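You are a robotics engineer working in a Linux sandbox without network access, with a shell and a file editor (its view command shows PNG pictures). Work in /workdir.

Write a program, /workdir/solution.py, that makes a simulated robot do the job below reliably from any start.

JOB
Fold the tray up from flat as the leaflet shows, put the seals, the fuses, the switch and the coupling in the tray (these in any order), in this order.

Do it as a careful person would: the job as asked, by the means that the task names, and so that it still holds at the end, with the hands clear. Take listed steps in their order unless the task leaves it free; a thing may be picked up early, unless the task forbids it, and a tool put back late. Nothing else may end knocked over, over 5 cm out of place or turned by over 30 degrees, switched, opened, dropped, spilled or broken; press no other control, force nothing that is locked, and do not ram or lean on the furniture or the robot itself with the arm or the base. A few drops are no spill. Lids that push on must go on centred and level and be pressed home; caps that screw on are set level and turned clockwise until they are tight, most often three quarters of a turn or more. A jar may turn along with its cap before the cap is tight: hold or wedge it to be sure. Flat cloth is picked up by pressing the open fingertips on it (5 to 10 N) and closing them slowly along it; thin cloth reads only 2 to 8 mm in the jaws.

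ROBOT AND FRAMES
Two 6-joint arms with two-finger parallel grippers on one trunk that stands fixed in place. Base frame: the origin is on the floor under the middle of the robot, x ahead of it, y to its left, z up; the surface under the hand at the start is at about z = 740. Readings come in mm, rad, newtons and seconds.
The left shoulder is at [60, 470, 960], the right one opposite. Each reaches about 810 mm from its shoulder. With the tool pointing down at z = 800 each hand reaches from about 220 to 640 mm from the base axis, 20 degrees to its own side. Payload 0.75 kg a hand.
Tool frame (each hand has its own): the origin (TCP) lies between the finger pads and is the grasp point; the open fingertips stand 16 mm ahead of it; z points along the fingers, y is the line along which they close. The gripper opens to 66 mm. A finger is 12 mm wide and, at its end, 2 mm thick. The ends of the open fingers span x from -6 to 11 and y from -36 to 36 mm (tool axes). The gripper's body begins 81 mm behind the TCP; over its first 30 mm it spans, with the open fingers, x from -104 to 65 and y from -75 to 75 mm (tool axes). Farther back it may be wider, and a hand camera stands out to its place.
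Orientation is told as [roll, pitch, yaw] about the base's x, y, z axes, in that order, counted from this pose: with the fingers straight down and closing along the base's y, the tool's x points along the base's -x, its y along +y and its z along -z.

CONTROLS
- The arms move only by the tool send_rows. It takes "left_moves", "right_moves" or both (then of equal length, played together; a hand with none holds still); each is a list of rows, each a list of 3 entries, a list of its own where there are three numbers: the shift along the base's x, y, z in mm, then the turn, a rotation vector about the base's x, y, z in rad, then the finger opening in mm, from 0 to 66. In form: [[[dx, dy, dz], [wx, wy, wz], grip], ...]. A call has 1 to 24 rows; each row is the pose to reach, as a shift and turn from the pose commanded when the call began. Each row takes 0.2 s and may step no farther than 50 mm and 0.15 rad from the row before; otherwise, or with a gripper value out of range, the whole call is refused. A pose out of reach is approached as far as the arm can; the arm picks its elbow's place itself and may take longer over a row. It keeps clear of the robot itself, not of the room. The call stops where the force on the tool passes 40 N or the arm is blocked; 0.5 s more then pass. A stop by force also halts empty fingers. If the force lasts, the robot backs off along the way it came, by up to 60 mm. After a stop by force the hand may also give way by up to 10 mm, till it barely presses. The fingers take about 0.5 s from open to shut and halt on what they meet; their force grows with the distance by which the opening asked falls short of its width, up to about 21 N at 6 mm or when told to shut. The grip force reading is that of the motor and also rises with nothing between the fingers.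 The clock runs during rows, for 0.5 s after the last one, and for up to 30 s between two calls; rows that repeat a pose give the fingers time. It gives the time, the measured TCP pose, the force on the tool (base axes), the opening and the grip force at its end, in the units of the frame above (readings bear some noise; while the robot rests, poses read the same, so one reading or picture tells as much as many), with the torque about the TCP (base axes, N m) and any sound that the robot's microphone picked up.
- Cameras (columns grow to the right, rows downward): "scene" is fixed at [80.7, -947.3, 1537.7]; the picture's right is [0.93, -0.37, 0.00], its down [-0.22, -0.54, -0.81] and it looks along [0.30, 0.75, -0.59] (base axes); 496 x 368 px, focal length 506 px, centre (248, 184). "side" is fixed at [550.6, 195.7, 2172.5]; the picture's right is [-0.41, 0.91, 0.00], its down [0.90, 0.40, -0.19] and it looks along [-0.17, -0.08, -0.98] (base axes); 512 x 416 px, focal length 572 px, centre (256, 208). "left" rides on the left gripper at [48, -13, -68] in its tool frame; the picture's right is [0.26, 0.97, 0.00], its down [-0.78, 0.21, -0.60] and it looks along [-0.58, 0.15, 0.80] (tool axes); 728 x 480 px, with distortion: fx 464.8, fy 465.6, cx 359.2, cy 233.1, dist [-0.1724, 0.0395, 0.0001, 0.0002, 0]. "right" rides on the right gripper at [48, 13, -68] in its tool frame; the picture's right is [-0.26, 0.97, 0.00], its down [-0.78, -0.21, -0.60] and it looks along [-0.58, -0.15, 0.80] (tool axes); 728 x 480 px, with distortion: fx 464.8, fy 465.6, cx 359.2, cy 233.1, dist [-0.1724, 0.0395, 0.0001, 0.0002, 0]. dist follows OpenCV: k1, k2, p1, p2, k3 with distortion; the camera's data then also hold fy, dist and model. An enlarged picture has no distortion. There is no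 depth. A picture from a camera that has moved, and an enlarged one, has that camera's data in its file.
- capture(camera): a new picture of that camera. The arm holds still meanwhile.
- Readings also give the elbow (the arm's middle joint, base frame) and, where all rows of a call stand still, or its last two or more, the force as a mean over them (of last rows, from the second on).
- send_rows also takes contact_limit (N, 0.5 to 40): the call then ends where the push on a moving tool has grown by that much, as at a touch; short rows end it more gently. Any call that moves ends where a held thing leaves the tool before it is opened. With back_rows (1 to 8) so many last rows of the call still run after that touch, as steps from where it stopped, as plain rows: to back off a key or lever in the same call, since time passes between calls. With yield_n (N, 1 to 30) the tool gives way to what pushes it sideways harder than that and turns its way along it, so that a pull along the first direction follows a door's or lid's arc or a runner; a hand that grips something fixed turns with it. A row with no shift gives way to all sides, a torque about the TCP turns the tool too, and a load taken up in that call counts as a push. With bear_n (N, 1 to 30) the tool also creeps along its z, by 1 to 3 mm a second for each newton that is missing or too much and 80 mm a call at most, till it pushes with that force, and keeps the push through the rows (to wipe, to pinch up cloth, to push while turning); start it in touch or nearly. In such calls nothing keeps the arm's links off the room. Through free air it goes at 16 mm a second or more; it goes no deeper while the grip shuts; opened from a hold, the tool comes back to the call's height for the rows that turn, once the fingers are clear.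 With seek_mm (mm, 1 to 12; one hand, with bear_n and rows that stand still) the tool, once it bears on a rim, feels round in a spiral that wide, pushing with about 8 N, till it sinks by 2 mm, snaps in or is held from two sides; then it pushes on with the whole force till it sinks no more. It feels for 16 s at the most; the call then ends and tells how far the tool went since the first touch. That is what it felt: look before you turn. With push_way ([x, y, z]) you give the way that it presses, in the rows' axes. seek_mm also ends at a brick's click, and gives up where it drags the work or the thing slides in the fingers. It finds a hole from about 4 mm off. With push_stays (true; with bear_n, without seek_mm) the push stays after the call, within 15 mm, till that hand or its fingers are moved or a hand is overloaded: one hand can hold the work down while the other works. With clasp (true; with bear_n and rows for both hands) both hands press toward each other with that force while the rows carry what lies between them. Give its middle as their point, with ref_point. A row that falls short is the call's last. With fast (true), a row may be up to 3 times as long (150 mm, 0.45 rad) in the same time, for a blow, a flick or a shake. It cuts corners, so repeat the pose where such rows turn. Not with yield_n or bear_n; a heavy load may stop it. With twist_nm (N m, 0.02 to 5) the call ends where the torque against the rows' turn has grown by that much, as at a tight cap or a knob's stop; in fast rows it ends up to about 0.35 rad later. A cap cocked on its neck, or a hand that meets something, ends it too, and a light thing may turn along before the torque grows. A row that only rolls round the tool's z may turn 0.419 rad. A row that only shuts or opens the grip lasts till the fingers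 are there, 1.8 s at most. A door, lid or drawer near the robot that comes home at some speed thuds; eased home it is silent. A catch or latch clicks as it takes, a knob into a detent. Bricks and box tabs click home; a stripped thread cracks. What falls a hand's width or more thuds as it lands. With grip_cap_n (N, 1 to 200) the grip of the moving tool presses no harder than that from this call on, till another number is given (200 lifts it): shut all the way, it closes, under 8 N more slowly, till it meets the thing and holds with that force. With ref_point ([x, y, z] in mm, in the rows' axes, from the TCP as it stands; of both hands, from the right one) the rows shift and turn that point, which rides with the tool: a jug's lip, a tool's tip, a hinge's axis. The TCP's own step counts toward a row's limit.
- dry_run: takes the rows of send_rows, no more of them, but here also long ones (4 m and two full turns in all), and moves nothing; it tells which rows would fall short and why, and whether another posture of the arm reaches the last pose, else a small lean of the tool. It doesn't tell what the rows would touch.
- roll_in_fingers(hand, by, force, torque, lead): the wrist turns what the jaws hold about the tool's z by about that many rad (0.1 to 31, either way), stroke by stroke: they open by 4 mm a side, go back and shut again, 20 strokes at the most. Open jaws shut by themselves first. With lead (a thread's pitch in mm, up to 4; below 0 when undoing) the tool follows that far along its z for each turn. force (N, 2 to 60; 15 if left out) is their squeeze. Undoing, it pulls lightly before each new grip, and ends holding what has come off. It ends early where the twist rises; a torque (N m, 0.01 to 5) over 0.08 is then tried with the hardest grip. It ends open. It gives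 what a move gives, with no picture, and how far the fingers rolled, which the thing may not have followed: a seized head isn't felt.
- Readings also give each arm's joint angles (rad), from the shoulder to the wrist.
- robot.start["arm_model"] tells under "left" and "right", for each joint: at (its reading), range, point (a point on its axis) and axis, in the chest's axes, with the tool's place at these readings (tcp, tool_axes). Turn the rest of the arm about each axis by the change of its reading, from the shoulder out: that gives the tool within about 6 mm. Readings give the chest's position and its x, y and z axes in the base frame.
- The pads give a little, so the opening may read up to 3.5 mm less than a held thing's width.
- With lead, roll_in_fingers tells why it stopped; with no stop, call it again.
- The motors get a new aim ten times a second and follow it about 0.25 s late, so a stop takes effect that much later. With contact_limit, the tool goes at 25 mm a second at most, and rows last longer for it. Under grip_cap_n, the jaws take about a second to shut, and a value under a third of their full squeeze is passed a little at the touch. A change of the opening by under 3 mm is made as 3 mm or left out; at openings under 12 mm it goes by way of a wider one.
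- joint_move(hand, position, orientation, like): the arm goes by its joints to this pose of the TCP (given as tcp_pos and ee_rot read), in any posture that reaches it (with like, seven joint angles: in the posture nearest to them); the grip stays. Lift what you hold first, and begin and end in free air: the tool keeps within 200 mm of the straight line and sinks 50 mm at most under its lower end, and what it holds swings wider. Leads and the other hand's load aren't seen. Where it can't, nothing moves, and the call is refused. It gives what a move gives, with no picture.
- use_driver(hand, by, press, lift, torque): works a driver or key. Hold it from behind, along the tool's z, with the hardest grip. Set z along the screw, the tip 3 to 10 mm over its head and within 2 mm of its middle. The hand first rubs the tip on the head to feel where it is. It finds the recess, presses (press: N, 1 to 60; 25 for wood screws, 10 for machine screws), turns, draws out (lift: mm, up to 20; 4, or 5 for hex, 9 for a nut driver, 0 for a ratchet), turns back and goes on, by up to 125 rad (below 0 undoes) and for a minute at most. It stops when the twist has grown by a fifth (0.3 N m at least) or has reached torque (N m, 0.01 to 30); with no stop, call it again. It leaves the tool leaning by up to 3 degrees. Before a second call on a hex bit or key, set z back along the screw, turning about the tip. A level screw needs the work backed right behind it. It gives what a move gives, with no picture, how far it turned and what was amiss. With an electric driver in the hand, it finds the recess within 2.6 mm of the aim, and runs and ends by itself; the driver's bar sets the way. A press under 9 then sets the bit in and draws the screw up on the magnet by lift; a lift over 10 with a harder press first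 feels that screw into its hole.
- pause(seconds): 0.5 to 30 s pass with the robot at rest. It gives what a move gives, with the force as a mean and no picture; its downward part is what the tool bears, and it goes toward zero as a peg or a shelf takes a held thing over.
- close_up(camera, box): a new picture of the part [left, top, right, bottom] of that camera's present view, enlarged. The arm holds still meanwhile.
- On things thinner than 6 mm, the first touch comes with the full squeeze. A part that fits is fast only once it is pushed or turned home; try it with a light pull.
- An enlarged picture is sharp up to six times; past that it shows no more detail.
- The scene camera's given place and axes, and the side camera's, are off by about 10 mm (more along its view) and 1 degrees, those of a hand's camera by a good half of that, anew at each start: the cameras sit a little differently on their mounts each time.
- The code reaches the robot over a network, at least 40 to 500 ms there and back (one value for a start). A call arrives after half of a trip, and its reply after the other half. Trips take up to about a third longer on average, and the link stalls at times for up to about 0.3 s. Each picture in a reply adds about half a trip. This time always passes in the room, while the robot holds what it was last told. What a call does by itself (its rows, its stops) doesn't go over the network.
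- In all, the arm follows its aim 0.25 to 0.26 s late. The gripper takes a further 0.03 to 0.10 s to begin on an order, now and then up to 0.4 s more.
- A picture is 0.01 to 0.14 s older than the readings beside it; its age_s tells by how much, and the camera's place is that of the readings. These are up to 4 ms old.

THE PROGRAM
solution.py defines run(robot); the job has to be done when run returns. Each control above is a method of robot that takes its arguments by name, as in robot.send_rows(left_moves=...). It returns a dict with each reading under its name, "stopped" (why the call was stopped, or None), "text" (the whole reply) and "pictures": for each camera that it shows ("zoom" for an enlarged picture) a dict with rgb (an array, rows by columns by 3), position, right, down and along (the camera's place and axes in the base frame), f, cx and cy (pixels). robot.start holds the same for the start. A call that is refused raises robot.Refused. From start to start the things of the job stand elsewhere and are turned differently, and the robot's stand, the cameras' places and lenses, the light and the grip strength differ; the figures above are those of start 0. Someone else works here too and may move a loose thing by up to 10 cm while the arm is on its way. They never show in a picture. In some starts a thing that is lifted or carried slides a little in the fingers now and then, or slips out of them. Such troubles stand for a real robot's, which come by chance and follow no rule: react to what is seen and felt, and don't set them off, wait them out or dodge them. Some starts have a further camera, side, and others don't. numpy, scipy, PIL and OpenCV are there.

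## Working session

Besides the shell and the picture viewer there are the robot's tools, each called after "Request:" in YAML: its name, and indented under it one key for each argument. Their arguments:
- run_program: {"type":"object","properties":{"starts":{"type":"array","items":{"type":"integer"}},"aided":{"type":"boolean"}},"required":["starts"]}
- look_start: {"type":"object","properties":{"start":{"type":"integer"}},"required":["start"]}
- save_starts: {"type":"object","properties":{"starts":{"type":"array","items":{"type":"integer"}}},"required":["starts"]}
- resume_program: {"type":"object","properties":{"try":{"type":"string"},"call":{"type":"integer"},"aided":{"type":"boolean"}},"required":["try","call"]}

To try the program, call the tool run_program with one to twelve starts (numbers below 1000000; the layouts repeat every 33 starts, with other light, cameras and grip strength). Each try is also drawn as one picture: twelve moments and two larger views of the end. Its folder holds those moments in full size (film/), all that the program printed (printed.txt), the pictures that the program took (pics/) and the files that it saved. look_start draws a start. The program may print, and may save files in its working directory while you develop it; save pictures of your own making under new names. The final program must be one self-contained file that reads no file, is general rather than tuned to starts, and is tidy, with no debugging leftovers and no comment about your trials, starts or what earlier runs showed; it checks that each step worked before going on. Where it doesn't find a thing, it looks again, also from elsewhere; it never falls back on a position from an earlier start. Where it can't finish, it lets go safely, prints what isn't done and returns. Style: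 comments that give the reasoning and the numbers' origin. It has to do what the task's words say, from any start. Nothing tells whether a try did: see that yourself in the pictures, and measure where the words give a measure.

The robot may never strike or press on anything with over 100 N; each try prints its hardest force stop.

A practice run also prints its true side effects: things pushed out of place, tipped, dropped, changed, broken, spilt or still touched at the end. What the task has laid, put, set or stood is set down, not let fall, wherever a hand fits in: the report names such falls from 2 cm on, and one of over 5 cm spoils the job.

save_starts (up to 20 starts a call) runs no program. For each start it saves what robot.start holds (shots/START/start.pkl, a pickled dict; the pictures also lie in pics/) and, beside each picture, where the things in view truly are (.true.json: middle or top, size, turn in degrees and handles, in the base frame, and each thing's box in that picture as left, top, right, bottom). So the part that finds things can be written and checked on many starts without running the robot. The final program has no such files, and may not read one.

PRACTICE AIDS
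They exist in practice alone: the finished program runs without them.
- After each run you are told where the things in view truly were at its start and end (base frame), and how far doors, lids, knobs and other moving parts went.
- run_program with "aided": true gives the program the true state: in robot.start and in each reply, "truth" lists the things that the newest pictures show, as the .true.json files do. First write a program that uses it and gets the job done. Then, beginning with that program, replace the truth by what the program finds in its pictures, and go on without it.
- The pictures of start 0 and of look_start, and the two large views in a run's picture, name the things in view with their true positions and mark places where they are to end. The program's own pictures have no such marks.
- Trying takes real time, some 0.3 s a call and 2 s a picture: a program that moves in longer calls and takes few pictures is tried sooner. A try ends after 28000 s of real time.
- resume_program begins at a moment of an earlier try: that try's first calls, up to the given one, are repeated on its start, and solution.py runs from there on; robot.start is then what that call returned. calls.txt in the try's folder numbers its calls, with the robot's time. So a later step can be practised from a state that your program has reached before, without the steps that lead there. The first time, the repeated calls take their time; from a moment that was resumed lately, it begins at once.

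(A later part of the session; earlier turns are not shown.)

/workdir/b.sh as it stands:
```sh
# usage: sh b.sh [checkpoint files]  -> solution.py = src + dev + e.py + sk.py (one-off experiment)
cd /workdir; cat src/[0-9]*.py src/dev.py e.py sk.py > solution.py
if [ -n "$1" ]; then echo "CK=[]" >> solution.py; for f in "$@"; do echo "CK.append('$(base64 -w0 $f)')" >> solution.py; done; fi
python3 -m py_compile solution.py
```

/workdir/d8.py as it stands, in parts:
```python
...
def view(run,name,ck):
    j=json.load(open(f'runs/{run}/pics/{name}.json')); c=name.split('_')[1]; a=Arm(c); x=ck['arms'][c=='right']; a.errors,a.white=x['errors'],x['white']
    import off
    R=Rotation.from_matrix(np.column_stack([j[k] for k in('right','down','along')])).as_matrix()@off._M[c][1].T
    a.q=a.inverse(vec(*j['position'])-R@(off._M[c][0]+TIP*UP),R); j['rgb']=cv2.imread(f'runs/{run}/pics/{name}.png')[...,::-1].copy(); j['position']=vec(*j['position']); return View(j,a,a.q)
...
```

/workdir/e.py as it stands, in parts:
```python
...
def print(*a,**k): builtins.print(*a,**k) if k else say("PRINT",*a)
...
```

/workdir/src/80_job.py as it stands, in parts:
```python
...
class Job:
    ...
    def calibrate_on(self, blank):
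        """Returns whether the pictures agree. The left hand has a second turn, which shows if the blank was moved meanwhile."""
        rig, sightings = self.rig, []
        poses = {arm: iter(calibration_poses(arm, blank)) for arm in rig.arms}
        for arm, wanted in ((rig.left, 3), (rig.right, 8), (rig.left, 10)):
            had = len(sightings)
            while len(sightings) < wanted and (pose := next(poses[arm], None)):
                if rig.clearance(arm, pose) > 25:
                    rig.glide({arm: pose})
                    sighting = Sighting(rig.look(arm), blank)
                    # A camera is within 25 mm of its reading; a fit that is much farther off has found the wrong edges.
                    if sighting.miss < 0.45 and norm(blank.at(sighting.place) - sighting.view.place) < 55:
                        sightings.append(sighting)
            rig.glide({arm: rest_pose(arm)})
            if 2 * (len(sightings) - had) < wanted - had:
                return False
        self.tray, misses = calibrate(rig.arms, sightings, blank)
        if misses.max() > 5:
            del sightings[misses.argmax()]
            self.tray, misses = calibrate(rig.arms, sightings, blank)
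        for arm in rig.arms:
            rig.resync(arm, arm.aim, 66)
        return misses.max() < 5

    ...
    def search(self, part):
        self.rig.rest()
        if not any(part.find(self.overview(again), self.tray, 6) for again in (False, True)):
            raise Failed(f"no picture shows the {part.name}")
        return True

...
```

Request:
run_program:
  starts: [35,38,41]
  aided: true

```text
start 35: the program ran to its end; ended at 1226 s after 548 calls; force stops 0; side effects: none; picture: runs/078_start35/film.png
truly, at the start (base frame, mm): tray middle [399.0, 35.0, 741.0], turned 50.0 degrees; seals middle [372.0, 425.0, 751.0], turned 167.0 degrees; tray inside top [396.0, 38.0, 743.0], turned 50.0 degrees; fuses middle [481.0, -227.0, 750.0], turned 60.0 degrees; switch middle [497.0, 349.0, 752.0], turned 36.0 degrees; coupling middle [665.0, -106.0, 755.0], turned 163.0 degrees; tray left outer wall middle [312.0, -69.0, 741.0], turned to 0.0 degrees (shut 90.0, open 0.0); tray left wall top middle [293.0, -92.0, 741.0], turned to 0.0 degrees (shut 90.0, open 0.0); tray left front ear middle [383.0, -127.0, 741.0], turned to 0.0 degrees (shut 90.0, open 0.0); tray left inner wall middle [275.0, -114.0, 741.0], turned to 0.0 degrees (shut 90.0, open 0.0); tray left back ear middle [242.0, -10.0, 741.0], turned to 0.0 degrees (shut 90.0, open 0.0); tray front wall middle [470.0, -24.0, 741.0], turned to 0.0 degrees (shut 90.0, open 0.0); tray back wall middle [327.0, 94.0, 741.0], turned to 0.0 degrees (shut 90.0, open 0.0); tray right back ear middle [414.0, 197.0, 741.0], turned to 0.0 degrees (shut 90.0, open 0.0); tray right outer wall middle [485.0, 139.0, 741.0], turned to 0.0 degrees (shut 90.0, open 0.0); tray right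 front ear middle [555.0, 80.0, 741.0], turned to 0.0 degrees (shut 90.0, open 0.0)
truly, at the end (base frame, mm): tray middle [396.0, -3.0, 741.0], turned 91.0 degrees; seals middle [396.0, 43.0, 754.0], turned -178.0 degrees; tray inside top [392.0, -3.0, 743.0], turned 91.0 degrees; fuses middle [422.0, -57.0, 753.0], turned 1.0 degrees; switch middle [410.0, -10.0, 755.0], turned 2.0 degrees; coupling middle [368.0, -59.0, 758.0], turned 121.0 degrees; tray left wall top middle [399.0, -108.0, 794.0], turned to 90.9 degrees (shut 90.0, open 0.0); tray right wall top middle [393.0, 102.0, 795.0], turned to 89.0 degrees (shut 90.0, open 0.0); tray left back ear middle [362.0, -109.0, 767.0], turned to 89.6 degrees (shut 90.0, open 0.0); tray left outer wall middle [399.0, -111.0, 768.0], turned to 89.5 degrees (shut 90.0, open 0.0); tray right outer wall middle [393.0, 106.0, 768.0], turned to 89.5 degrees (shut 90.0, open 0.0); tray left inner wall middle [399.0, -104.0, 768.0], turned to 88.3 degrees (shut 90.0, open 0.0); tray right inner wall middle [393.0, 99.0, 769.0], turned to 90.2 degrees (shut 90.0, open 0.0); tray left front ear middle [436.0, -107.0, 767.0], turned to 89.6 degrees (shut 90.0, open 0.0); tray right front ear middle [431.0, 103.0, 767.0], turned to 89.6 degrees (shut 90.0, open 0.0); tray back wall middle [330.0, -5.0, 768.0], turned to 90.0 degrees (shut 90.0, open 0.0)
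truly, parts that move: tray left outer wall turns from 90 (shut) to 0 (open) degrees: 0 at the start, 0 to 90.5 on the way, 89.5 at the end; tray left wall top turns from 90 (shut) to 0 (open) degrees: 0 at the start, 0 to 90.9 on the way, 90.9 at the end; tray left front ear turns from 90 (shut) to 0 (open) degrees: 0 at the start, -66.6 to 160.7 on the way, 89.6 at the end; tray left inner wall turns from 90 (shut) to 0 (open) degrees: 0 at the start, 0 to 109.3 on the way, 88.3 at the end; tray left back ear turns from 90 (shut) to 0 (open) degrees: 0 at the start, -48.8 to 161.8 on the way, 89.6 at the end; tray front wall turns from 90 (shut) to 0 (open) degrees: 0 at the start, 0 to 157.4 on the way, 89.4 at the end; tray back wall turns from 90 (shut) to 0 (open) degrees: 0 at the start, -0.2 to 152.7 on the way, 90 at the end; tray right back ear turns from 90 (shut) to 0 (open) degrees: 0 at the start, -48.8 to 161.2 on the way, 89.6 at the end

start 38: the program ran to its end; ended at 1266 s after 582 calls; force stops 0; side effects: none; picture: runs/078_start38/film.png
truly, at the start (base frame, mm): tray middle [411.0, -79.0, 741.0], turned -90.0 degrees; seals middle [314.0, 186.0, 751.0], turned -134.0 degrees; tray inside top [415.0, -79.0, 743.0], turned -90.0 degrees; fuses middle [548.0, -260.0, 750.0], turned -157.0 degrees; switch middle [495.0, 145.0, 752.0], turned -74.0 degrees; coupling middle [394.0, -505.0, 755.0], turned -46.0 degrees; tray left front ear middle [320.0, 56.0, 741.0], turned to 0.0 degrees (shut 90.0, open 0.0); tray left outer wall middle [411.0, 56.0, 741.0], turned to 0.0 degrees (shut 90.0, open 0.0); tray left wall top middle [411.0, 86.0, 741.0], turned to 0.0 degrees (shut 90.0, open 0.0); tray left inner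 wall middle [411.0, 115.0, 741.0], turned to 0.0 degrees (shut 90.0, open 0.0); tray front wall middle [318.0, -79.0, 741.0], turned to 0.0 degrees (shut 90.0, open 0.0); tray left back ear middle [503.0, 56.0, 741.0], turned to 0.0 degrees (shut 90.0, open 0.0); tray back wall middle [505.0, -79.0, 741.0], turned to 0.0 degrees (shut 90.0, open 0.0); tray right front ear middle [320.0, -213.0, 741.0], turned to 0.0 degrees (shut 90.0, open 0.0); tray right wall top middle [412.0, -244.0, 741.0], turned to 0.0 degrees (shut 90.0, open 0.0); tray right outer wall middle [412.0, -214.0, 741.0], turned to 0.0 degrees (shut 90.0, open 0.0)
truly, at the end (base frame, mm): tray middle [384.0, 0.0, 741.0], turned -91.0 degrees; seals middle [385.0, 45.0, 754.0], turned 179.0 degrees; tray inside top [388.0, 0.0, 743.0], turned -91.0 degrees; fuses middle [409.0, -58.0, 753.0], turned 180.0 degrees; switch middle [401.0, -5.0, 755.0], turned 0.0 degrees; coupling middle [353.0, -55.0, 758.0], turned -47.0 degrees; tray right wall top middle [382.0, -105.0, 795.0], turned to 89.1 degrees (shut 90.0, open 0.0); tray left wall top middle [385.0, 105.0, 795.0], turned to 89.7 degrees (shut 90.0, open 0.0); tray right front ear middle [345.0, -105.0, 767.0], turned to 89.6 degrees (shut 90.0, open 0.0); tray left front ear middle [348.0, 106.0, 767.0], turned to 89.6 degrees (shut 90.0, open 0.0); tray right outer wall middle [382.0, -108.0, 768.0], turned to 89.5 degrees (shut 90.0, open 0.0); tray left outer wall middle [385.0, 109.0, 768.0], turned to 89.5 degrees (shut 90.0, open 0.0); tray right inner wall middle [382.0, -101.0, 769.0], turned to 90.1 degrees (shut 90.0, open 0.0); tray left inner wall middle [385.0, 101.0, 768.0], turned to 89.5 degrees (shut 90.0, open 0.0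); tray right back ear middle [420.0, -106.0, 767.0], turned to 89.6 degrees (shut 90.0, open 0.0); tray left back ear middle [422.0, 105.0, 767.0], turned to 89.6 degrees (shut 90.0, open 0.0)
truly, parts that move: tray left front ear turns from 90 (shut) to 0 (open) degrees: 0 at the start, -64.5 to 162.2 on the way, 89.6 at the end; tray left outer wall turns from 90 (shut) to 0 (open) degrees: 0 at the start, 0 to 90.5 on the way, 89.5 at the end; tray left wall top turns from 90 (shut) to 0 (open) degrees: 0 at the start, 0 to 90 on the way, 89.7 at the end; tray left inner wall turns from 90 (shut) to 0 (open) degrees: 0 at the start, 0 to 108.8 on the way, 89.5 at the end; tray front wall turns from 90 (shut) to 0 (open) degrees: 0 at the start, 0 to 157.4 on the way, 89.5 at the end; tray left back ear turns from 90 (shut) to 0 (open) degrees: 0 at the start, -65.9 to 160.3 on the way, 89.6 at the end; tray back wall turns from 90 (shut) to 0 (open) degrees: 0 at the start, 0 to 157.4 on the way, 89.3 at the end; tray right front ear turns from 90 (shut) to 0 (open) degrees: 0 at the start, -64.5 to 162.3 on the way, 89.6 at the end

start 41: the program ran to its end; ended at 1543 s after 655 calls; force stops 0; side effects: none; picture: runs/078_start41/film.png
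truly, at the start (base frame, mm): tray middle [437.0, -8.0, 741.0], turned -110.0 degrees; seals middle [487.0, 282.0, 751.0], turned 161.0 degrees; tray inside top [441.0, -9.0, 743.0], turned -110.0 degrees; fuses middle [518.0, -246.0, 750.0], turned 8.0 degrees; switch middle [380.0, 268.0, 752.0], turned 39.0 degrees; coupling middle [412.0, -318.0, 755.0], turned 88.0 degrees; tray left front ear middle [395.0, 150.0, 741.0], turned to 0.0 degrees (shut 90.0, open 0.0); tray left outer wall middle [482.0, 120.0, 741.0], turned to 0.0 degrees (shut 90.0, open 0.0); tray left wall top middle [492.0, 148.0, 741.0], turned to 0.0 degrees (shut 90.0, open 0.0); tray left inner wall middle [502.0, 175.0, 741.0], turned to 0.0 degrees (shut 90.0, open 0.0); tray front wall middle [349.0, 24.0, 741.0], turned to 0.0 degrees (shut 90.0, open 0.0); tray left back ear middle [568.0, 88.0, 741.0], turned to 0.0 degrees (shut 90.0, open 0.0); tray right front ear middle [305.0, -104.0, 741.0], turned to 0.0 degrees (shut 90.0, open 0.0); tray right inner wall middle [372.0, -191.0, 741.0], turned to 0.0 degrees (shut 90.0, open 0.0); tray right wall top middle [382.0, -163.0, 741.0], turned to 0.0 degrees (shut 90.0, open 0.0); tray right outer wall middle [392.0, -135.0, 741.0], turned to 0.0 degrees (shut 90.0, open 0.0)
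truly, at the end (base frame, mm): tray middle [406.0, -5.0, 741.0], turned -91.0 degrees; seals middle [409.0, 43.0, 754.0], turned 179.0 degrees; tray inside top [410.0, -5.0, 743.0], turned -91.0 degrees; fuses middle [431.0, -59.0, 753.0], turned -1.0 degrees; switch middle [390.0, -12.0, 755.0], turned 179.0 degrees; coupling middle [377.0, -59.0, 758.0], turned 88.0 degrees; tray right wall top middle [405.0, -110.0, 795.0], turned to 88.6 degrees (shut 90.0, open 0.0); tray left wall top middle [407.0, 101.0, 794.0], turned to 90.5 degrees (shut 90.0, open 0.0); tray right front ear middle [368.0, -109.0, 767.0], turned to 89.6 degrees (shut 90.0, open 0.0); tray left front ear middle [371.0, 101.0, 767.0], turned to 89.6 degrees (shut 90.0, open 0.0); tray right outer wall middle [405.0, -113.0, 768.0], turned to 89.5 degrees (shut 90.0, open 0.0); tray left outer wall middle [408.0, 104.0, 768.0], turned to 89.5 degrees (shut 90.0, open 0.0); tray right inner wall middle [405.0, -106.0, 769.0], turned to 90.7 degrees (shut 90.0, open 0.0); tray left inner wall middle [407.0, 97.0, 768.0], turned to 88.7 degrees (shut 90.0, open 0.0); tray right back ear middle [442.0, -110.0, 767.0], turned to 89.6 degrees (shut 90.0, open 0.0); tray left back ear middle [444.0, 100.0, 767.0], turned to 89.6 degrees (shut 90.0, open 0.0)
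truly, parts that move: tray left front ear turns from 90 (shut) to 0 (open) degrees: 0 at the start, -68.4 to 161.5 on the way, 89.6 at the end; tray left outer wall turns from 90 (shut) to 0 (open) degrees: 0 at the start, -2.6 to 90.5 on the way, 89.5 at the end; tray left wall top turns from 90 (shut) to 0 (open) degrees: 0 at the start, 0 to 90.6 on the way, 90.5 at the end; tray left inner wall turns from 90 (shut) to 0 (open) degrees: 0 at the start, 0 to 109.6 on the way, 88.7 at the end; tray front wall turns from 90 (shut) to 0 (open) degrees: 0 at the start, -1.9 to 158.3 on the way, 90 at the end; tray left back ear turns from 90 (shut) to 0 (open) degrees: 0 at the start, -50.1 to 159.1 on the way, 89.6 at the end; tray right front ear turns from 90 (shut) to 0 (open) degrees: 0 at the start, -68.8 to 161.8 on the way, 89.6 at the end; tray right inner wall turns from 90 (shut) to 0 (open) degrees: 0 at the start, 0 to 109.7 on the way, 90.7 at the end
```

```bash
cd /workdir; cat > brief.py <<'EOF'
"""compact view of logs: steps as letters, with anything unusual spelled out"""
import sys,glob,re
AB={'lift an ear':'ear','slide the tray':'slide','lift a long':'tip','stand a long':'push','turn an ear':'turn','lift an end':'tipE','roll an end':'roll','press an end':'press'}
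n=sys.argv[1] if len(sys.argv)>1 else sorted(glob.glob('runs/*'))[-1][5:8]
for d in sorted(glob.glob('runs/%s*/'%n)):
    out=[]
    for l in open(d+'log.txt'):
        l=l.strip()
        m=re.match(r'(\d+) (\w+ \w+ \w+).* ([lr]) (-?\d+)$',l)
        if m and m[2] in AB: out.append(' %s@%s%s'%(AB[m[2]],m[1],m[3])); continue
        m=re.match(r'(-?\d+) (-?\d+) (-?\d+) (.*)\| ([\d.]+)',l)
        if m:
            f=[x for x in m[4].split() if x[0] in 'wo' or x[0]=='e' and (out and ('turn' in out[-1] or 'ear' in out[-1]))]
            e=re.search(r'err (\S+) (\S+) (\S+)',l); bad=e and (max(abs(float(e[1])),abs(float(e[2])))>3.5 or abs(float(e[3]))>1.6)
            out.append('('+','.join(f)+(' '+e[0] if bad else '')+')' if f or bad else ''); continue
        m=re.match(r'(\d+) move (\w+) .* -> \[(.*)\]',l)
        if m: out.append(' %s@%s%s'%('pack' if '743' in m[3] else 'aside',m[1],m[2][:2])); continue
        if 'heard: click' in l: out.append('*'*l.count('click')); continue
        if l.startswith(('gauge','along','touch')): continue
        if l.startswith('force call'): out.append(' F%d'%max(map(int,l.split()[3:]))); continue
        if l.startswith('overview'): out.append(' OV'); continue
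        if l.startswith('cal'): out.append(' cal%s/%s'%(l.split()[1],l.split()[4])); continue
        if l.startswith('blank'): out.append(' '+l[l.index('front') if 'front' in l else l.index('place'):]); continue
        out.append('\n   '+l[:150]+'\n  ')
    print(d[5:-1],''.join(out).rstrip())
EOF
python3 brief.py
```

```text
078_start35  OV cal10/1.6 front 246.0 place 382 aside@39fu ear@55l(e-+=11) slide@71l
   !! STOP call 84 send_rows stopped in row 14 (left hand): the held thing left the tool; the commanded pose is now the measured one
  
   PRINT While trying to slide the tray within reach: stopped in row 14 (left hand): the held thing left the tool; the commanded pose is now the measured
   slide@93l tip@123l(w+=18) push@152l(w+=88) tip@177l(w-=20) push@203l F33(w-=82) turn@227l(e++=90) turn@257l(e-+=87) turn@287r(e+-=87) turn@317r(e--=89) tipE@344r(o+=12) roll@367l**(o+=90) press@390l tipE@403l(o-=14) roll@427r**(o-=88) press@447r pack@459sw pack@476se pack@495fu
   pull r [ 660. -104.  740.] to [621. -81. 740.] z [ 0.6  0.4 -0.7]
   pack@517co
   undone [] calls 548 t 1226 real 1923
078_start38  OV cal10/1.7 front 207.0 place 388 aside@46fu aside@65se aside@78sw ear@96r(e--=11) slide@112r
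   !! STOP call 125 send_rows stopped in row 4 (right hand): the held thing left the tool; the commanded pose is now the measured one
  
   PRINT While trying to slide the tray within reach: stopped in row 4 (right hand): the held thing left the tool; the commanded pose is now the measured
   slide@138r tip@160r(w+=19) push@188r(w+=86) tip@213l(w-=21) push@240r F33(w-=83) turn@265l(e++=89) turn@295l(e-+=87) turn@319r(e+-=86) turn@351r(e--=91) tipE@378r(o+=15) roll@402l**(o+=89) press@426l tipE@439l(o-=13) roll@467r**(o-=89) press@488r pack@499sw pack@521se pack@541fu pack@562co
   undone [] calls 582 t 1266 real 1962
078_start41  OV OV cal10/0.8 front 297.0 place 409 aside@89co aside@107sw ear@122l(e-+=13) slide@140l(o+=7) aside@171fu tip@188l(w+=20) push@225l(w+=89) tip@252r(w-=20) push@281l(w-=86) turn@305l(e++=89) turn@336l(e-+=87) slide@366l turn@385r(e+-=88) turn@415r(e--=91) tipE@441r(o+=14) roll@467l**(o+=89) press@488l tipE@500l(o-=14) roll@529r**(o-=88) press@550r pack@563sw pack@589se pack@609fu pack@632co
   undone [] calls 655 t 1543 real 2279
```

```bash
cd /workdir && sed -i 's/sighting.view.place) < 55/sighting.view.place) < 85/; s/# A camera is within 25 mm of its reading; a fit that is much farther off has found the wrong edges./# A fit that is farther off than the readings and the first look can be has found the wrong edges./' src/80_job.py; grep -c "held thing left" runs/06[45]*/log.txt runs/073*/log.txt | tr '\n' ' '; grep -B3 -A4 "held thing left the tool; the commanded pose is now the measured one" runs/073*/log.txt runs/065*/log.txt | grep -v PRINT | cut -c1-130 | head -40; sed -n 76,86p runs/078_start35/calls.txt | cut -c1-200; sed -n 5,14p runs/078_start35/log.txt | cut -c1-140; sed -n 8,18p runs/078_start38/log.txt | cut -c1-140
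```

```text
runs/064_start14/log.txt:0 runs/064_start2/log.txt:0 runs/064_start24/log.txt:0 runs/064_start3/log.txt:0 runs/065_start35/log.txt:3 runs/065_start36/log.txt:0 runs/065_start37/log.txt:0 runs/065_start47/log.txt:0 runs/065_start57/log.txt:0 runs/065_start59/log.txt:2 runs/073_start35/log.txt:0 runs/073_start36/log.txt:0 runs/073_start38/log.txt:0 runs/073_start39/log.txt:0 runs/073_start40/log.txt:0 runs/073_start41/log.txt:0 runs/073_start47/log.txt:0 runs/073_start57/log.txt:0 runs/065_start35/log.txt-275 turn an ear in r -5
runs/065_start35/log.txt-    400 4 1 e--=83 | 0.97 
runs/065_start35/log.txt-302 lift an end wall r -6
runs/065_start35/log.txt:   !! STOP call 314 send_rows stopped in row 21 (right hand): the held thing left the tool; the commanded
runs/065_start35/log.txt-    391 10 2 o+=6 | 0.97 
runs/065_start35/log.txt-324 lift an end wall r -10
runs/065_start35/log.txt-    385 11 2 o+=14 | 0.97 err 0.7 1.2 0.2 o+ true 0 o- true 14
runs/065_start35/log.txt-346 roll an end wall over the ears l 8
--
runs/065_start35/log.txt-393 roll an end wall over the ears l 6
runs/065_start35/log.txt-    391 16 0 t+=15 i+=59 | 0.96 err 0.5 0.1 -0.2 o+ true 1 t+ true 1 i+ true 1 o- true 50 i- true 71
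runs/065_start35/log.txt-411 roll an end wall over the ears l -2
runs/065_start35/log.txt:   !! STOP call 418 send_rows stopped in row 6 (left hand): the held thing left the tool; the commanded p
runs/065_start35/log.txt-   !! call 428 left hand out of reach, approached as far as the arm can: row 1 (row 1: the arm would meet
runs/065_start35/log.txt-   !! call 429 left hand out of reach, approached as far as the arm can: row 4 (row 4: the arm would meet
runs/065_start35/log.txt-   !! call 430 left hand out of reach, approached as far as the arm can: row 4 (row 4: the arm would meet
--
runs/065_start59/log.txt-467 move seals [420. 349. 740.] -> [399.  45. 743.]
runs/065_start59/log.txt-    399 -0 3  | 0.74 err 0.7 0.6 -0.1 t- true 93 i- true 86
runs/065_start59/log.txt-   pull r [ 230. -319.  740.] to [ 275. -319.  740.] z [-0.3 -0.3 -0.9]
runs/065_start59/log.txt:   !! STOP call 507 send_rows stopped in row 7 (right hand): the held thing left the tool; the commanded 
runs/065_start59/log.txt-   no hold at call 507 gap 12.2
runs/065_start59/log.txt-489 move fuses [ 230. -319.  740.] -> [ 275. -320.  740.]
runs/065_start59/log.txt-    399 -0 3  | 0.73 err 0.7 0.6 -0.0 t- true 93 i- true 86
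runs/065_start59/log.txt-   overview False
runs/065_start59/log.txt-530 move coupling [ 525. -270.  740.] -> [372. -55. 743.]
runs/065_start59/log.txt-    398 -0 3  | 0.70 err 0.4 0.6 -0.1 t- true 93 i- true 86
76 152.2 s send_rows
77 154.6 s send_rows
78 155.7 s send_rows
79 156.7 s send_rows
80 157.6 s send_rows
81 158.4 s send_rows
82 161.3 s send_rows
83 162.3 s send_rows
84 166.2 s send_rows
85 169.6 s send_rows
86 170.5 s joint_move
39 move fuses [ 479. -226.  740.] -> [ 525. -345.  740.]
55 lift an ear l 20
    394 34 -39 e-+=11 | 0.98 err -0.1 -0.1 0.0 e+- true 12 e-+ true 0
71 slide the tray within reach l 20
    touch 0.1, at 0.4
   !! STOP call 84 send_rows stopped in row 14 (left hand): the held thing left the tool; the commanded pose is now the measured one
PRINT While trying to slide the tray within reach: stopped in row 14 (left hand): the held thing left the tool; the commanded pose is now th
    386 13 -18  | 0.98 err -0.1 0.5 -0.7 e+- true 14 e-+ true 1
93 slide the tray within reach l 20
    touch -0.6, at -0.2
96 lift an ear r 20
    417 -79 -0 e--=11 | 0.97 
112 slide the tray within reach r 20
    touch 0.3, at 2.4
   !! STOP call 125 send_rows stopped in row 4 (right hand): the held thing left the tool; the commanded pose is now the measured one
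PRINT While trying to slide the tray within reach: stopped in row 4 (right hand): the held thing left the tool; the commanded pose is now th
    425 -80 -2  | 0.98 
    425 -81 -2  | 0.98 
138 slide the tray within reach r 20
    touch 0.2, at 0.0
    along 0.45 stayed 0.92
```

```bash
cd /workdir && sh b.sh
```

```text
(no output)
```

Request:
run_program:
  starts: [66,67,75,76,77,78,79,81,82,83,84,85]
  aided: true

```text
start 66: the program ran to its end; ended at 1178 s after 537 calls; force stops 0; side effects: none; picture: runs/079_start66/film.png
truly, at the start (base frame, mm): tray middle [360.0, 80.0, 741.0], turned -73.0 degrees; seals middle [299.0, 489.0, 751.0], turned 59.0 degrees; tray inside top [364.0, 81.0, 743.0], turned -73.0 degrees; fuses middle [402.0, -239.0, 750.0], turned -180.0 degrees; switch middle [433.0, 313.0, 752.0], turned -124.0 degrees; coupling middle [534.0, -180.0, 755.0], turned -123.0 degrees; tray right front ear middle [312.0, -76.0, 741.0], turned to 0.0 degrees (shut 90.0, open 0.0); tray right wall top middle [409.0, -78.0, 741.0], turned to 0.0 degrees (shut 90.0, open 0.0); tray right outer wall middle [400.0, -49.0, 741.0], turned to 0.0 degrees (shut 90.0, open 0.0); tray right inner wall middle [418.0, -106.0, 741.0], turned to 0.0 degrees (shut 90.0, open 0.0); tray front wall middle [271.0, 52.0, 741.0], turned to 0.0 degrees (shut 90.0, open 0.0); tray right back ear middle [488.0, -22.0, 741.0], turned to 0.0 degrees (shut 90.0, open 0.0); tray left back ear middle [408.0, 235.0, 741.0], turned to 0.0 degrees (shut 90.0, open 0.0); tray left wall top middle [312.0, 237.0, 741.0], turned to 0.0 degrees (shut 90.0, open 0.0); tray left outer wall middle [321.0, 209.0, 741.0], turned to 0.0 degrees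 (shut 90.0, open 0.0); tray left inner wall middle [303.0, 265.0, 741.0], turned to 0.0 degrees (shut 90.0, open 0.0)
truly, at the end (base frame, mm): tray middle [364.0, -3.0, 741.0], turned -92.0 degrees; seals middle [366.0, 41.0, 754.0], turned -2.0 degrees; tray inside top [368.0, -3.0, 743.0], turned -92.0 degrees; fuses middle [386.0, -58.0, 753.0], turned 178.0 degrees; switch middle [349.0, -9.0, 755.0], turned 176.0 degrees; coupling middle [335.0, -60.0, 758.0], turned -125.0 degrees; tray right wall top middle [361.0, -108.0, 795.0], turned to 89.1 degrees (shut 90.0, open 0.0); tray left wall top middle [368.0, 103.0, 795.0], turned to 88.1 degrees (shut 90.0, open 0.0); tray right front ear middle [324.0, -106.0, 767.0], turned to 89.6 degrees (shut 90.0, open 0.0); tray left front ear middle [331.0, 104.0, 767.0], turned to 89.6 degrees (shut 90.0, open 0.0); tray right outer wall middle [361.0, -111.0, 768.0], turned to 89.5 degrees (shut 90.0, open 0.0); tray left outer wall middle [368.0, 106.0, 768.0], turned to 89.5 degrees (shut 90.0, open 0.0); tray right inner wall middle [361.0, -104.0, 769.0], turned to 90.1 degrees (shut 90.0, open 0.0); tray left inner wall middle [368.0, 99.0, 769.0], turned to 91.1 degrees (shut 90.0, open 0.0); tray right back ear middle [398.0, -109.0, 767.0], turned to 89.6 degrees (shut 90.0, open 0.0); tray left back ear middle [405.0, 101.0, 767.0], turned to 89.6 degrees (shut 90.0, open 0.0)
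truly, parts that move: tray right front ear turns from 90 (shut) to 0 (open) degrees: 0 at the start, -54.8 to 164 on the way, 89.6 at the end; tray right wall top turns from 90 (shut) to 0 (open) degrees: 0 at the start, 0 to 90.1 on the way, 89.1 at the end; tray right outer wall turns from 90 (shut) to 0 (open) degrees: 0 at the start, 0 to 90.5 on the way, 89.5 at the end; tray right inner wall turns from 90 (shut) to 0 (open) degrees: 0 at the start, 0 to 108.6 on the way, 90.1 at the end; tray front wall turns from 90 (shut) to 0 (open) degrees: 0 at the start, 0 to 154.6 on the way, 90.1 at the end; tray right back ear turns from 90 (shut) to 0 (open) degrees: 0 at the start, -74.9 to 161 on the way, 89.6 at the end; tray left back ear turns from 90 (shut) to 0 (open) degrees: 0 at the start, -69.9 to 158.7 on the way, 89.6 at the end; tray left wall top turns from 90 (shut) to 0 (open) degrees: 0 at the start, 0 to 89.2 on the way, 88.1 at the end

start 67: the program ran to its end; ended at 1282 s after 576 calls; force stops 0; side effects: none; picture: runs/079_start67/film.png
truly, at the start (base frame, mm): tray middle [364.0, 57.0, 741.0], turned -104.0 degrees; seals middle [418.0, 363.0, 751.0], turned 13.0 degrees; tray inside top [368.0, 56.0, 743.0], turned -104.0 degrees; fuses middle [250.0, -288.0, 750.0], turned 38.0 degrees; switch middle [518.0, 320.0, 752.0], turned -18.0 degrees; coupling middle [505.0, -98.0, 755.0], turned 72.0 degrees; tray right outer wall middle [331.0, -74.0, 741.0], turned to 0.0 degrees (shut 90.0, open 0.0); tray right wall top middle [323.0, -103.0, 741.0], turned to 0.0 degrees (shut 90.0, open 0.0); tray right inner wall middle [316.0, -132.0, 741.0], turned to 0.0 degrees (shut 90.0, open 0.0); tray left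 outer wall middle [397.0, 188.0, 741.0], turned to 0.0 degrees (shut 90.0, open 0.0); tray left wall top middle [404.0, 217.0, 741.0], turned to 0.0 degrees (shut 90.0, open 0.0); tray left front ear middle [308.0, 210.0, 741.0], turned to 0.0 degrees (shut 90.0, open 0.0); tray left inner wall middle [412.0, 245.0, 741.0], turned to 0.0 degrees (shut 90.0, open 0.0); tray right back ear middle [420.0, -96.0, 741.0], turned to 0.0 degrees (shut 90.0, open 0.0); tray right front ear middle [242.0, -51.0, 741.0], turned to 0.0 degrees (shut 90.0, open 0.0); tray left back ear middle [486.0, 164.0, 741.0], turned to 0.0 degrees (shut 90.0, open 0.0)
truly, at the end (base frame, mm): tray middle [395.0, -1.0, 741.0], turned -89.0 degrees; seals middle [397.0, 45.0, 754.0], turned 2.0 degrees; tray inside top [399.0, -1.0, 743.0], turned -89.0 degrees; fuses middle [423.0, -56.0, 753.0], turned -179.0 degrees; switch middle [414.0, -5.0, 755.0], turned 2.0 degrees; coupling middle [368.0, -59.0, 758.0], turned 29.0 degrees; tray left wall top middle [393.0, 104.0, 795.0], turned to 89.3 degrees (shut 90.0, open 0.0); tray right wall top middle [398.0, -106.0, 795.0], turned to 89.2 degrees (shut 90.0, open 0.0); tray left front ear middle [356.0, 103.0, 767.0], turned to 89.6 degrees (shut 90.0, open 0.0); tray right front ear middle [361.0, -107.0, 767.0], turned to 89.6 degrees (shut 90.0, open 0.0); tray left outer wall middle [393.0, 108.0, 768.0], turned to 89.5 degrees (shut 90.0, open 0.0); tray right outer wall middle [398.0, -109.0, 768.0], turned to 89.5 degrees (shut 90.0, open 0.0); tray left inner wall middle [393.0, 101.0, 769.0], turned to 89.9 degrees (shut 90.0, open 0.0); tray right inner wall middle [398.0, -102.0, 769.0], turned to 90.0 degrees (shut 90.0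, open 0.0); tray left back ear middle [430.0, 105.0, 767.0], turned to 89.6 degrees (shut 90.0, open 0.0); tray right back ear middle [435.0, -105.0, 767.0], turned to 89.6 degrees (shut 90.0, open 0.0)
truly, parts that move: tray right outer wall turns from 90 (shut) to 0 (open) degrees: 0 at the start, 0 to 90.5 on the way, 89.5 at the end; tray right wall top turns from 90 (shut) to 0 (open) degrees: 0 at the start, 0 to 90.3 on the way, 89.2 at the end; tray right inner wall turns from 90 (shut) to 0 (open) degrees: 0 at the start, 0 to 108.9 on the way, 90 at the end; tray left outer wall turns from 90 (shut) to 0 (open) degrees: 0 at the start, -0.1 to 90.5 on the way, 89.5 at the end; tray left wall top turns from 90 (shut) to 0 (open) degrees: 0 at the start, 0 to 89.5 on the way, 89.3 at the end; tray left front ear turns from 90 (shut) to 0 (open) degrees: 0 at the start, -69.6 to 161.4 on the way, 89.6 at the end; tray left inner wall turns from 90 (shut) to 0 (open) degrees: 0 at the start, 0 to 110.2 on the way, 89.9 at the end; tray right back ear turns from 90 (shut) to 0 (open) degrees: 0 at the start, -66.7 to 159.9 on the way, 89.6 at the end

start 75: the program ran to its end; ended at 1327 s after 571 calls; force stops 0; side effects: none; picture: runs/079_start75/film.png
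truly, at the start (base frame, mm): tray middle [426.0, 129.0, 741.0], turned -109.0 degrees; seals middle [420.0, 408.0, 751.0], turned -102.0 degrees; tray inside top [429.0, 128.0, 743.0], turned -109.0 degrees; fuses middle [470.0, -237.0, 750.0], turned 162.0 degrees; switch middle [272.0, 302.0, 752.0], turned -90.0 degrees; coupling middle [307.0, -188.0, 755.0], turned -173.0 degrees; tray right inner wall middle [364.0, -55.0, 741.0], turned to 0.0 degrees (shut 90.0, open 0.0); tray right wall top middle [373.0, -27.0, 741.0], turned to 0.0 degrees (shut 90.0, open 0.0); tray right outer wall middle [383.0, 1.0, 741.0], turned to 0.0 degrees (shut 90.0, open 0.0); tray left front ear middle [381.0, 286.0, 741.0], turned to 0.0 degrees (shut 90.0, open 0.0); tray right front ear middle [296.0, 31.0, 741.0], turned to 0.0 degrees (shut 90.0, open 0.0); tray right back ear middle [470.0, -28.0, 741.0], turned to 0.0 degrees (shut 90.0, open 0.0); tray left outer wall middle [468.0, 257.0, 741.0], turned to 0.0 degrees (shut 90.0, open 0.0); tray left wall top middle [478.0, 285.0, 741.0], turned to 0.0 degrees (shut 90.0, open 0.0); tray left inner wall middle [487.0, 313.0, 741.0], turned to 0.0 degrees (shut 90.0, open 0.0); tray front wall middle [337.0, 158.0, 741.0], turned to 0.0 degrees (shut 90.0, open 0.0)
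truly, at the end (base frame, mm): tray middle [388.0, 3.0, 741.0], turned -90.0 degrees; seals middle [390.0, 51.0, 754.0], turned 180.0 degrees; tray inside top [392.0, 3.0, 743.0], turned -90.0 degrees; fuses middle [413.0, -52.0, 753.0], turned 180.0 degrees; switch middle [404.0, -3.0, 755.0], turned 0.0 degrees; coupling middle [358.0, -51.0, 758.0], turned -172.0 degrees; tray left wall top middle [389.0, 108.0, 795.0], turned to 88.7 degrees (shut 90.0, open 0.0); tray left front ear middle [352.0, 108.0, 767.0], turned to 89.6 degrees (shut 90.0, open 0.0); tray right wall top middle [388.0, -102.0, 795.0], turned to 90.4 degrees (shut 90.0, open 0.0); tray left outer wall middle [389.0, 112.0, 768.0], turned to 89.5 degrees (shut 90.0, open 0.0); tray right front ear middle [351.0, -102.0, 767.0], turned to 89.6 degrees (shut 90.0, open 0.0); tray left inner wall middle [389.0, 105.0, 769.0], turned to 90.6 degrees (shut 90.0, open 0.0); tray right outer wall middle [388.0, -105.0, 768.0], turned to 89.5 degrees (shut 90.0, open 0.0); tray right inner wall middle [388.0, -98.0, 768.0], turned to 88.9 degrees (shut 90.0, open 0.0); tray left back ear middle [426.0, 108.0, 767.0], turned to 89.6 degrees (shut 90.0, open 0.0); tray right back ear middle [425.0, -102.0, 767.0], turned to 89.6 degrees (shut 90.0, open 0.0)
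truly, parts that move: tray right inner wall turns from 90 (shut) to 0 (open) degrees: 0 at the start, 0 to 109.3 on the way, 88.9 at the end; tray right wall top turns from 90 (shut) to 0 (open) degrees: 0 at the start, 0 to 90.4 on the way, 90.4 at the end; tray right outer wall turns from 90 (shut) to 0 (open) degrees: 0 at the start, 0 to 90.5 on the way, 89.5 at the end; tray left front ear turns from 90 (shut) to 0 (open) degrees: 0 at the start, -68.8 to 162.6 on the way, 89.6 at the end; tray right front ear turns from 90 (shut) to 0 (open) degrees: 0 at the start, -68.8 to 161.7 on the way, 89.6 at the end; tray right back ear turns from 90 (shut) to 0 (open) degrees: 0 at the start, -67.6 to 161 on the way, 89.6 at the end; tray left outer wall turns from 90 (shut) to 0 (open) degrees: 0 at the start, 0 to 90.5 on the way, 89.5 at the end; tray left wall top turns from 90 (shut) to 0 (open) degrees: 0 at the start, 0 to 89.9 on the way, 88.7 at the end

start 76: the program ran to its end; ended at 1177 s after 547 calls; force stops 0; side effects: none; picture: runs/079_start76/film.png
truly, at the start (base frame, mm): tray middle [418.0, -101.0, 741.0], turned 87.0 degrees; seals middle [436.0, 340.0, 751.0], turned 146.0 degrees; tray inside top [414.0, -101.0, 743.0], turned 87.0 degrees; fuses middle [600.0, -397.0, 750.0], turned -172.0 degrees; switch middle [341.0, 322.0, 752.0], turned 82.0 degrees; coupling middle [535.0, -285.0, 755.0], turned 2.0 degrees; tray right back ear middle [335.0, 39.0, 741.0], turned to 0.0 degrees (shut 90.0, open 0.0); tray right inner wall middle [430.0, 93.0, 741.0], turned to 0.0 degrees (shut 90.0, open 0.0); tray right wall top middle [428.0, 63.0, 741.0], turned to 0.0 degrees (shut 90.0, open 0.0); tray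 right outer wall middle [426.0, 34.0, 741.0], turned to 0.0 degrees (shut 90.0, open 0.0); tray left back ear middle [319.0, -230.0, 741.0], turned to 0.0 degrees (shut 90.0, open 0.0); tray back wall middle [325.0, -96.0, 741.0], turned to 0.0 degrees (shut 90.0, open 0.0); tray left outer wall middle [410.0, -236.0, 741.0], turned to 0.0 degrees (shut 90.0, open 0.0); tray left wall top middle [409.0, -266.0, 741.0], turned to 0.0 degrees (shut 90.0, open 0.0); tray right front ear middle [518.0, 28.0, 741.0], turned to 0.0 degrees (shut 90.0, open 0.0); tray left inner wall middle [407.0, -295.0, 741.0], turned to 0.0 degrees (shut 90.0, open 0.0)
truly, at the end (base frame, mm): tray middle [401.0, -5.0, 741.0], turned 85.0 degrees; seals middle [406.0, 39.0, 754.0], turned 174.0 degrees; tray inside top [397.0, -5.0, 743.0], turned 85.0 degrees; fuses middle [419.0, -63.0, 753.0], turned 174.0 degrees; switch middle [415.0, -15.0, 755.0], turned -5.0 degrees; coupling middle [367.0, -59.0, 758.0], turned -3.0 degrees; tray left wall top middle [391.0, -110.0, 794.0], turned to 91.9 degrees (shut 90.0, open 0.0); tray left back ear middle [355.0, -106.0, 767.0], turned to 89.6 degrees (shut 90.0, open 0.0); tray right wall top middle [411.0, 100.0, 795.0], turned to 90.2 degrees (shut 90.0, open 0.0); tray left outer wall middle [391.0, -113.0, 768.0], turned to 89.5 degrees (shut 90.0, open 0.0); tray right back ear middle [374.0, 103.0, 767.0], turned to 89.6 degrees (shut 90.0, open 0.0); tray left inner wall middle [392.0, -106.0, 768.0], turned to 87.4 degrees (shut 90.0, open 0.0); tray right outer wall middle [411.0, 103.0, 768.0], turned to 89.5 degrees (shut 90.0, open 0.0); tray left front ear middle [428.0, -113.0, 767.0], turned to 89.6 degrees (shut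 90.0, open 0.0); tray right inner wall middle [410.0, 96.0, 768.0], turned to 89.0 degrees (shut 90.0, open 0.0); tray right front ear middle [448.0, 96.0, 767.0], turned to 89.6 degrees (shut 90.0, open 0.0)
truly, parts that move: tray right back ear turns from 90 (shut) to 0 (open) degrees: 0 at the start, -63.5 to 161.2 on the way, 89.6 at the end; tray right inner wall turns from 90 (shut) to 0 (open) degrees: 0 at the start, 0 to 109.1 on the way, 89 at the end; tray right wall top turns from 90 (shut) to 0 (open) degrees: 0 at the start, 0 to 90.2 on the way, 90.2 at the end; tray right outer wall turns from 90 (shut) to 0 (open) degrees: 0 at the start, 0 to 90.5 on the way, 89.5 at the end; tray left back ear turns from 90 (shut) to 0 (open) degrees: 0 at the start, -63.5 to 162.2 on the way, 89.6 at the end; tray back wall turns from 90 (shut) to 0 (open) degrees: 0 at the start, -0.2 to 157.1 on the way, 90 at the end; tray left outer wall turns from 90 (shut) to 0 (open) degrees: 0 at the start, 0 to 90.5 on the way, 89.5 at the end; tray left wall top turns from 90 (shut) to 0 (open) degrees: 0 at the start, 0 to 91.9 on the way, 91.9 at the end

start 77: the program ran to its end; ended at 1314 s after 530 calls; force stops 0; side effects: none; picture: runs/079_start77/film.png
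truly, at the start (base frame, mm): tray middle [339.0, 9.0, 741.0], turned -121.0 degrees; seals middle [466.0, 466.0, 751.0], turned 127.0 degrees; tray inside top [343.0, 7.0, 743.0], turned -121.0 degrees; fuses middle [481.0, -242.0, 750.0], turned 68.0 degrees; switch middle [453.0, 372.0, 752.0], turned 146.0 degrees; coupling middle [349.0, -350.0, 755.0], turned 179.0 degrees; tray right back ear middle [349.0, -153.0, 741.0], turned to 0.0 degrees (shut 90.0, open 0.0); tray left front ear middle [329.0, 172.0, 741.0], turned to 0.0 degrees (shut 90.0, open 0.0); tray right outer wall middle [270.0, -107.0, 741.0], turned to 0.0 degrees (shut 90.0, open 0.0); tray right wall top middle [255.0, -133.0, 741.0], turned to 0.0 degrees (shut 90.0, open 0.0); tray right inner wall middle [240.0, -158.0, 741.0], turned to 0.0 degrees (shut 90.0, open 0.0); tray left outer wall middle [408.0, 125.0, 741.0], turned to 0.0 degrees (shut 90.0, open 0.0); tray left wall top middle [424.0, 151.0, 741.0], turned to 0.0 degrees (shut 90.0, open 0.0); tray back wall middle [419.0, -39.0, 741.0], turned to 0.0 degrees (shut 90.0, open 0.0); tray left inner wall middle [439.0, 176.0, 741.0], turned to 0.0 degrees (shut 90.0, open 0.0); tray front wall middle [259.0, 57.0, 741.0], turned to 0.0 degrees (shut 90.0, open 0.0)
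truly, at the end (base frame, mm): tray middle [387.0, -3.0, 741.0], turned -91.0 degrees; seals middle [390.0, 44.0, 754.0], turned 179.0 degrees; tray inside top [391.0, -3.0, 743.0], turned -91.0 degrees; fuses middle [410.0, -58.0, 753.0], turned -2.0 degrees; switch middle [399.0, -10.0, 755.0], turned -2.0 degrees; coupling middle [357.0, -57.0, 758.0], turned 177.0 degrees; tray right wall top middle [385.0, -108.0, 794.0], turned to 90.7 degrees (shut 90.0, open 0.0); tray left wall top middle [389.0, 102.0, 795.0], turned to 89.4 degrees (shut 90.0, open 0.0); tray right front ear middle [348.0, -107.0, 767.0], turned to 89.6 degrees (shut 90.0, open 0.0); tray left front ear middle [352.0, 103.0, 767.0], turned to 89.6 degrees (shut 90.0, open 0.0); tray right outer wall middle [384.0, -111.0, 768.0], turned to 89.5 degrees (shut 90.0, open 0.0); tray left outer wall middle [389.0, 106.0, 768.0], turned to 89.5 degrees (shut 90.0, open 0.0); tray right inner wall middle [385.0, -104.0, 768.0], turned to 88.5 degrees (shut 90.0, open 0.0); tray left inner wall middle [389.0, 99.0, 769.0], turned to 89.8 degrees (shut 90.0, open 0.0); tray right back ear middle [422.0, -109.0, 767.0], turned to 89.6 degrees (shut 90.0, open 0.0); tray left back ear middle [427.0, 101.0, 767.0], turned to 89.6 degrees (shut 90.0, open 0.0)
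truly, parts that move: tray right back ear turns from 90 (shut) to 0 (open) degrees: 0 at the start, -67.5 to 159.7 on the way, 89.6 at the end; tray left front ear turns from 90 (shut) to 0 (open) degrees: 0 at the start, -32.6 to 162.4 on the way, 89.6 at the end; tray right outer wall turns from 90 (shut) to 0 (open) degrees: 0 at the start, 0 to 90.5 on the way, 89.5 at the end; tray right wall top turns from 90 (shut) to 0 (open) degrees: 0 at the start, 0 to 90.7 on the way, 90.7 at the end; tray right inner wall turns from 90 (shut) to 0 (open) degrees: 0 at the start, 0 to 107.9 on the way, 88.5 at the end; tray left outer wall turns from 90 (shut) to 0 (open) degrees: 0 at the start, -2.2 to 90.5 on the way, 89.5 at the end; tray left wall top turns from 90 (shut) to 0 (open) degrees: 0 at the start, 0 to 90.5 on the way, 89.4 at the end; tray back wall turns from 90 (shut) to 0 (open) degrees: 0 at the start, 0 to 157.7 on the way, 89.4 at the end

start 78: the program ran to its end; ended at 1237 s after 529 calls; force stops 0; side effects: none; picture: runs/079_start78/film.png
truly, at the start (base frame, mm): tray middle [332.0, 80.0, 741.0], turned 73.0 degrees; seals middle [339.0, 475.0, 751.0], turned 127.0 degrees; tray inside top [328.0, 81.0, 743.0], turned 73.0 degrees; fuses middle [474.0, -283.0, 750.0], turned 15.0 degrees; switch middle [237.0, 308.0, 752.0], turned 11.0 degrees; coupling middle [330.0, -196.0, 755.0], turned -117.0 degrees; tray left front ear middle [380.0, -75.0, 741.0], turned to 0.0 degrees (shut 90.0, open 0.0); tray left outer wall middle [293.0, -49.0, 741.0], turned to 0.0 degrees (shut 90.0, open 0.0); tray left wall top middle [284.0, -78.0, 741.0], turned to 0.0 degrees (shut 90.0, open 0.0); tray right outer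 wall middle [372.0, 209.0, 741.0], turned to 0.0 degrees (shut 90.0, open 0.0); tray right wall top middle [381.0, 238.0, 741.0], turned to 0.0 degrees (shut 90.0, open 0.0); tray left inner wall middle [275.0, -106.0, 741.0], turned to 0.0 degrees (shut 90.0, open 0.0); tray right inner wall middle [389.0, 266.0, 741.0], turned to 0.0 degrees (shut 90.0, open 0.0); tray right back ear middle [284.0, 236.0, 741.0], turned to 0.0 degrees (shut 90.0, open 0.0); tray front wall middle [421.0, 53.0, 741.0], turned to 0.0 degrees (shut 90.0, open 0.0); tray right front ear middle [459.0, 182.0, 741.0], turned to 0.0 degrees (shut 90.0, open 0.0)
truly, at the end (base frame, mm): tray middle [381.0, 0.0, 741.0], turned 88.0 degrees; seals middle [384.0, 43.0, 754.0], turned 178.0 degrees; tray inside top [377.0, 0.0, 743.0], turned 88.0 degrees; fuses middle [404.0, -55.0, 753.0], turned -2.0 degrees; switch middle [366.0, -7.0, 755.0], turned 177.0 degrees; coupling middle [352.0, -53.0, 758.0], turned -118.0 degrees; tray left wall top middle [378.0, -105.0, 794.0], turned to 91.8 degrees (shut 90.0, open 0.0); tray right wall top middle [384.0, 105.0, 795.0], turned to 88.5 degrees (shut 90.0, open 0.0); tray left back ear middle [341.0, -104.0, 767.0], turned to 89.6 degrees (shut 90.0, open 0.0); tray right back ear middle [347.0, 106.0, 767.0], turned to 89.6 degrees (shut 90.0, open 0.0); tray left outer wall middle [378.0, -109.0, 768.0], turned to 89.5 degrees (shut 90.0, open 0.0); tray right outer wall middle [385.0, 108.0, 768.0], turned to 89.5 degrees (shut 90.0, open 0.0); tray left inner wall middle [378.0, -101.0, 768.0], turned to 87.4 degrees (shut 90.0, open 0.0); tray right inner wall middle [384.0, 101.0, 769.0], turned to 90.7 degrees (shut 90.0, open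 0.0); tray left front ear middle [415.0, -106.0, 767.0], turned to 89.6 degrees (shut 90.0, open 0.0); tray right front ear middle [422.0, 104.0, 767.0], turned to 89.6 degrees (shut 90.0, open 0.0)
truly, parts that move: tray left front ear turns from 90 (shut) to 0 (open) degrees: 0 at the start, -68.6 to 161.3 on the way, 89.6 at the end; tray left outer wall turns from 90 (shut) to 0 (open) degrees: 0 at the start, 0 to 90.5 on the way, 89.5 at the end; tray left wall top turns from 90 (shut) to 0 (open) degrees: 0 at the start, 0 to 91.8 on the way, 91.8 at the end; tray right outer wall turns from 90 (shut) to 0 (open) degrees: 0 at the start, 0 to 90.5 on the way, 89.5 at the end; tray right wall top turns from 90 (shut) to 0 (open) degrees: 0 at the start, 0 to 89.3 on the way, 88.5 at the end; tray left inner wall turns from 90 (shut) to 0 (open) degrees: 0 at the start, 0 to 109.5 on the way, 87.4 at the end; tray right inner wall turns from 90 (shut) to 0 (open) degrees: 0 at the start, 0 to 110.3 on the way, 90.7 at the end; tray right back ear turns from 90 (shut) to 0 (open) degrees: 0 at the start, -73.6 to 161 on the way, 89.6 at the end

start 79: the program ran to its end; ended at 1266 s after 523 calls; force stops 0; side effects: none; picture: runs/079_start79/film.png
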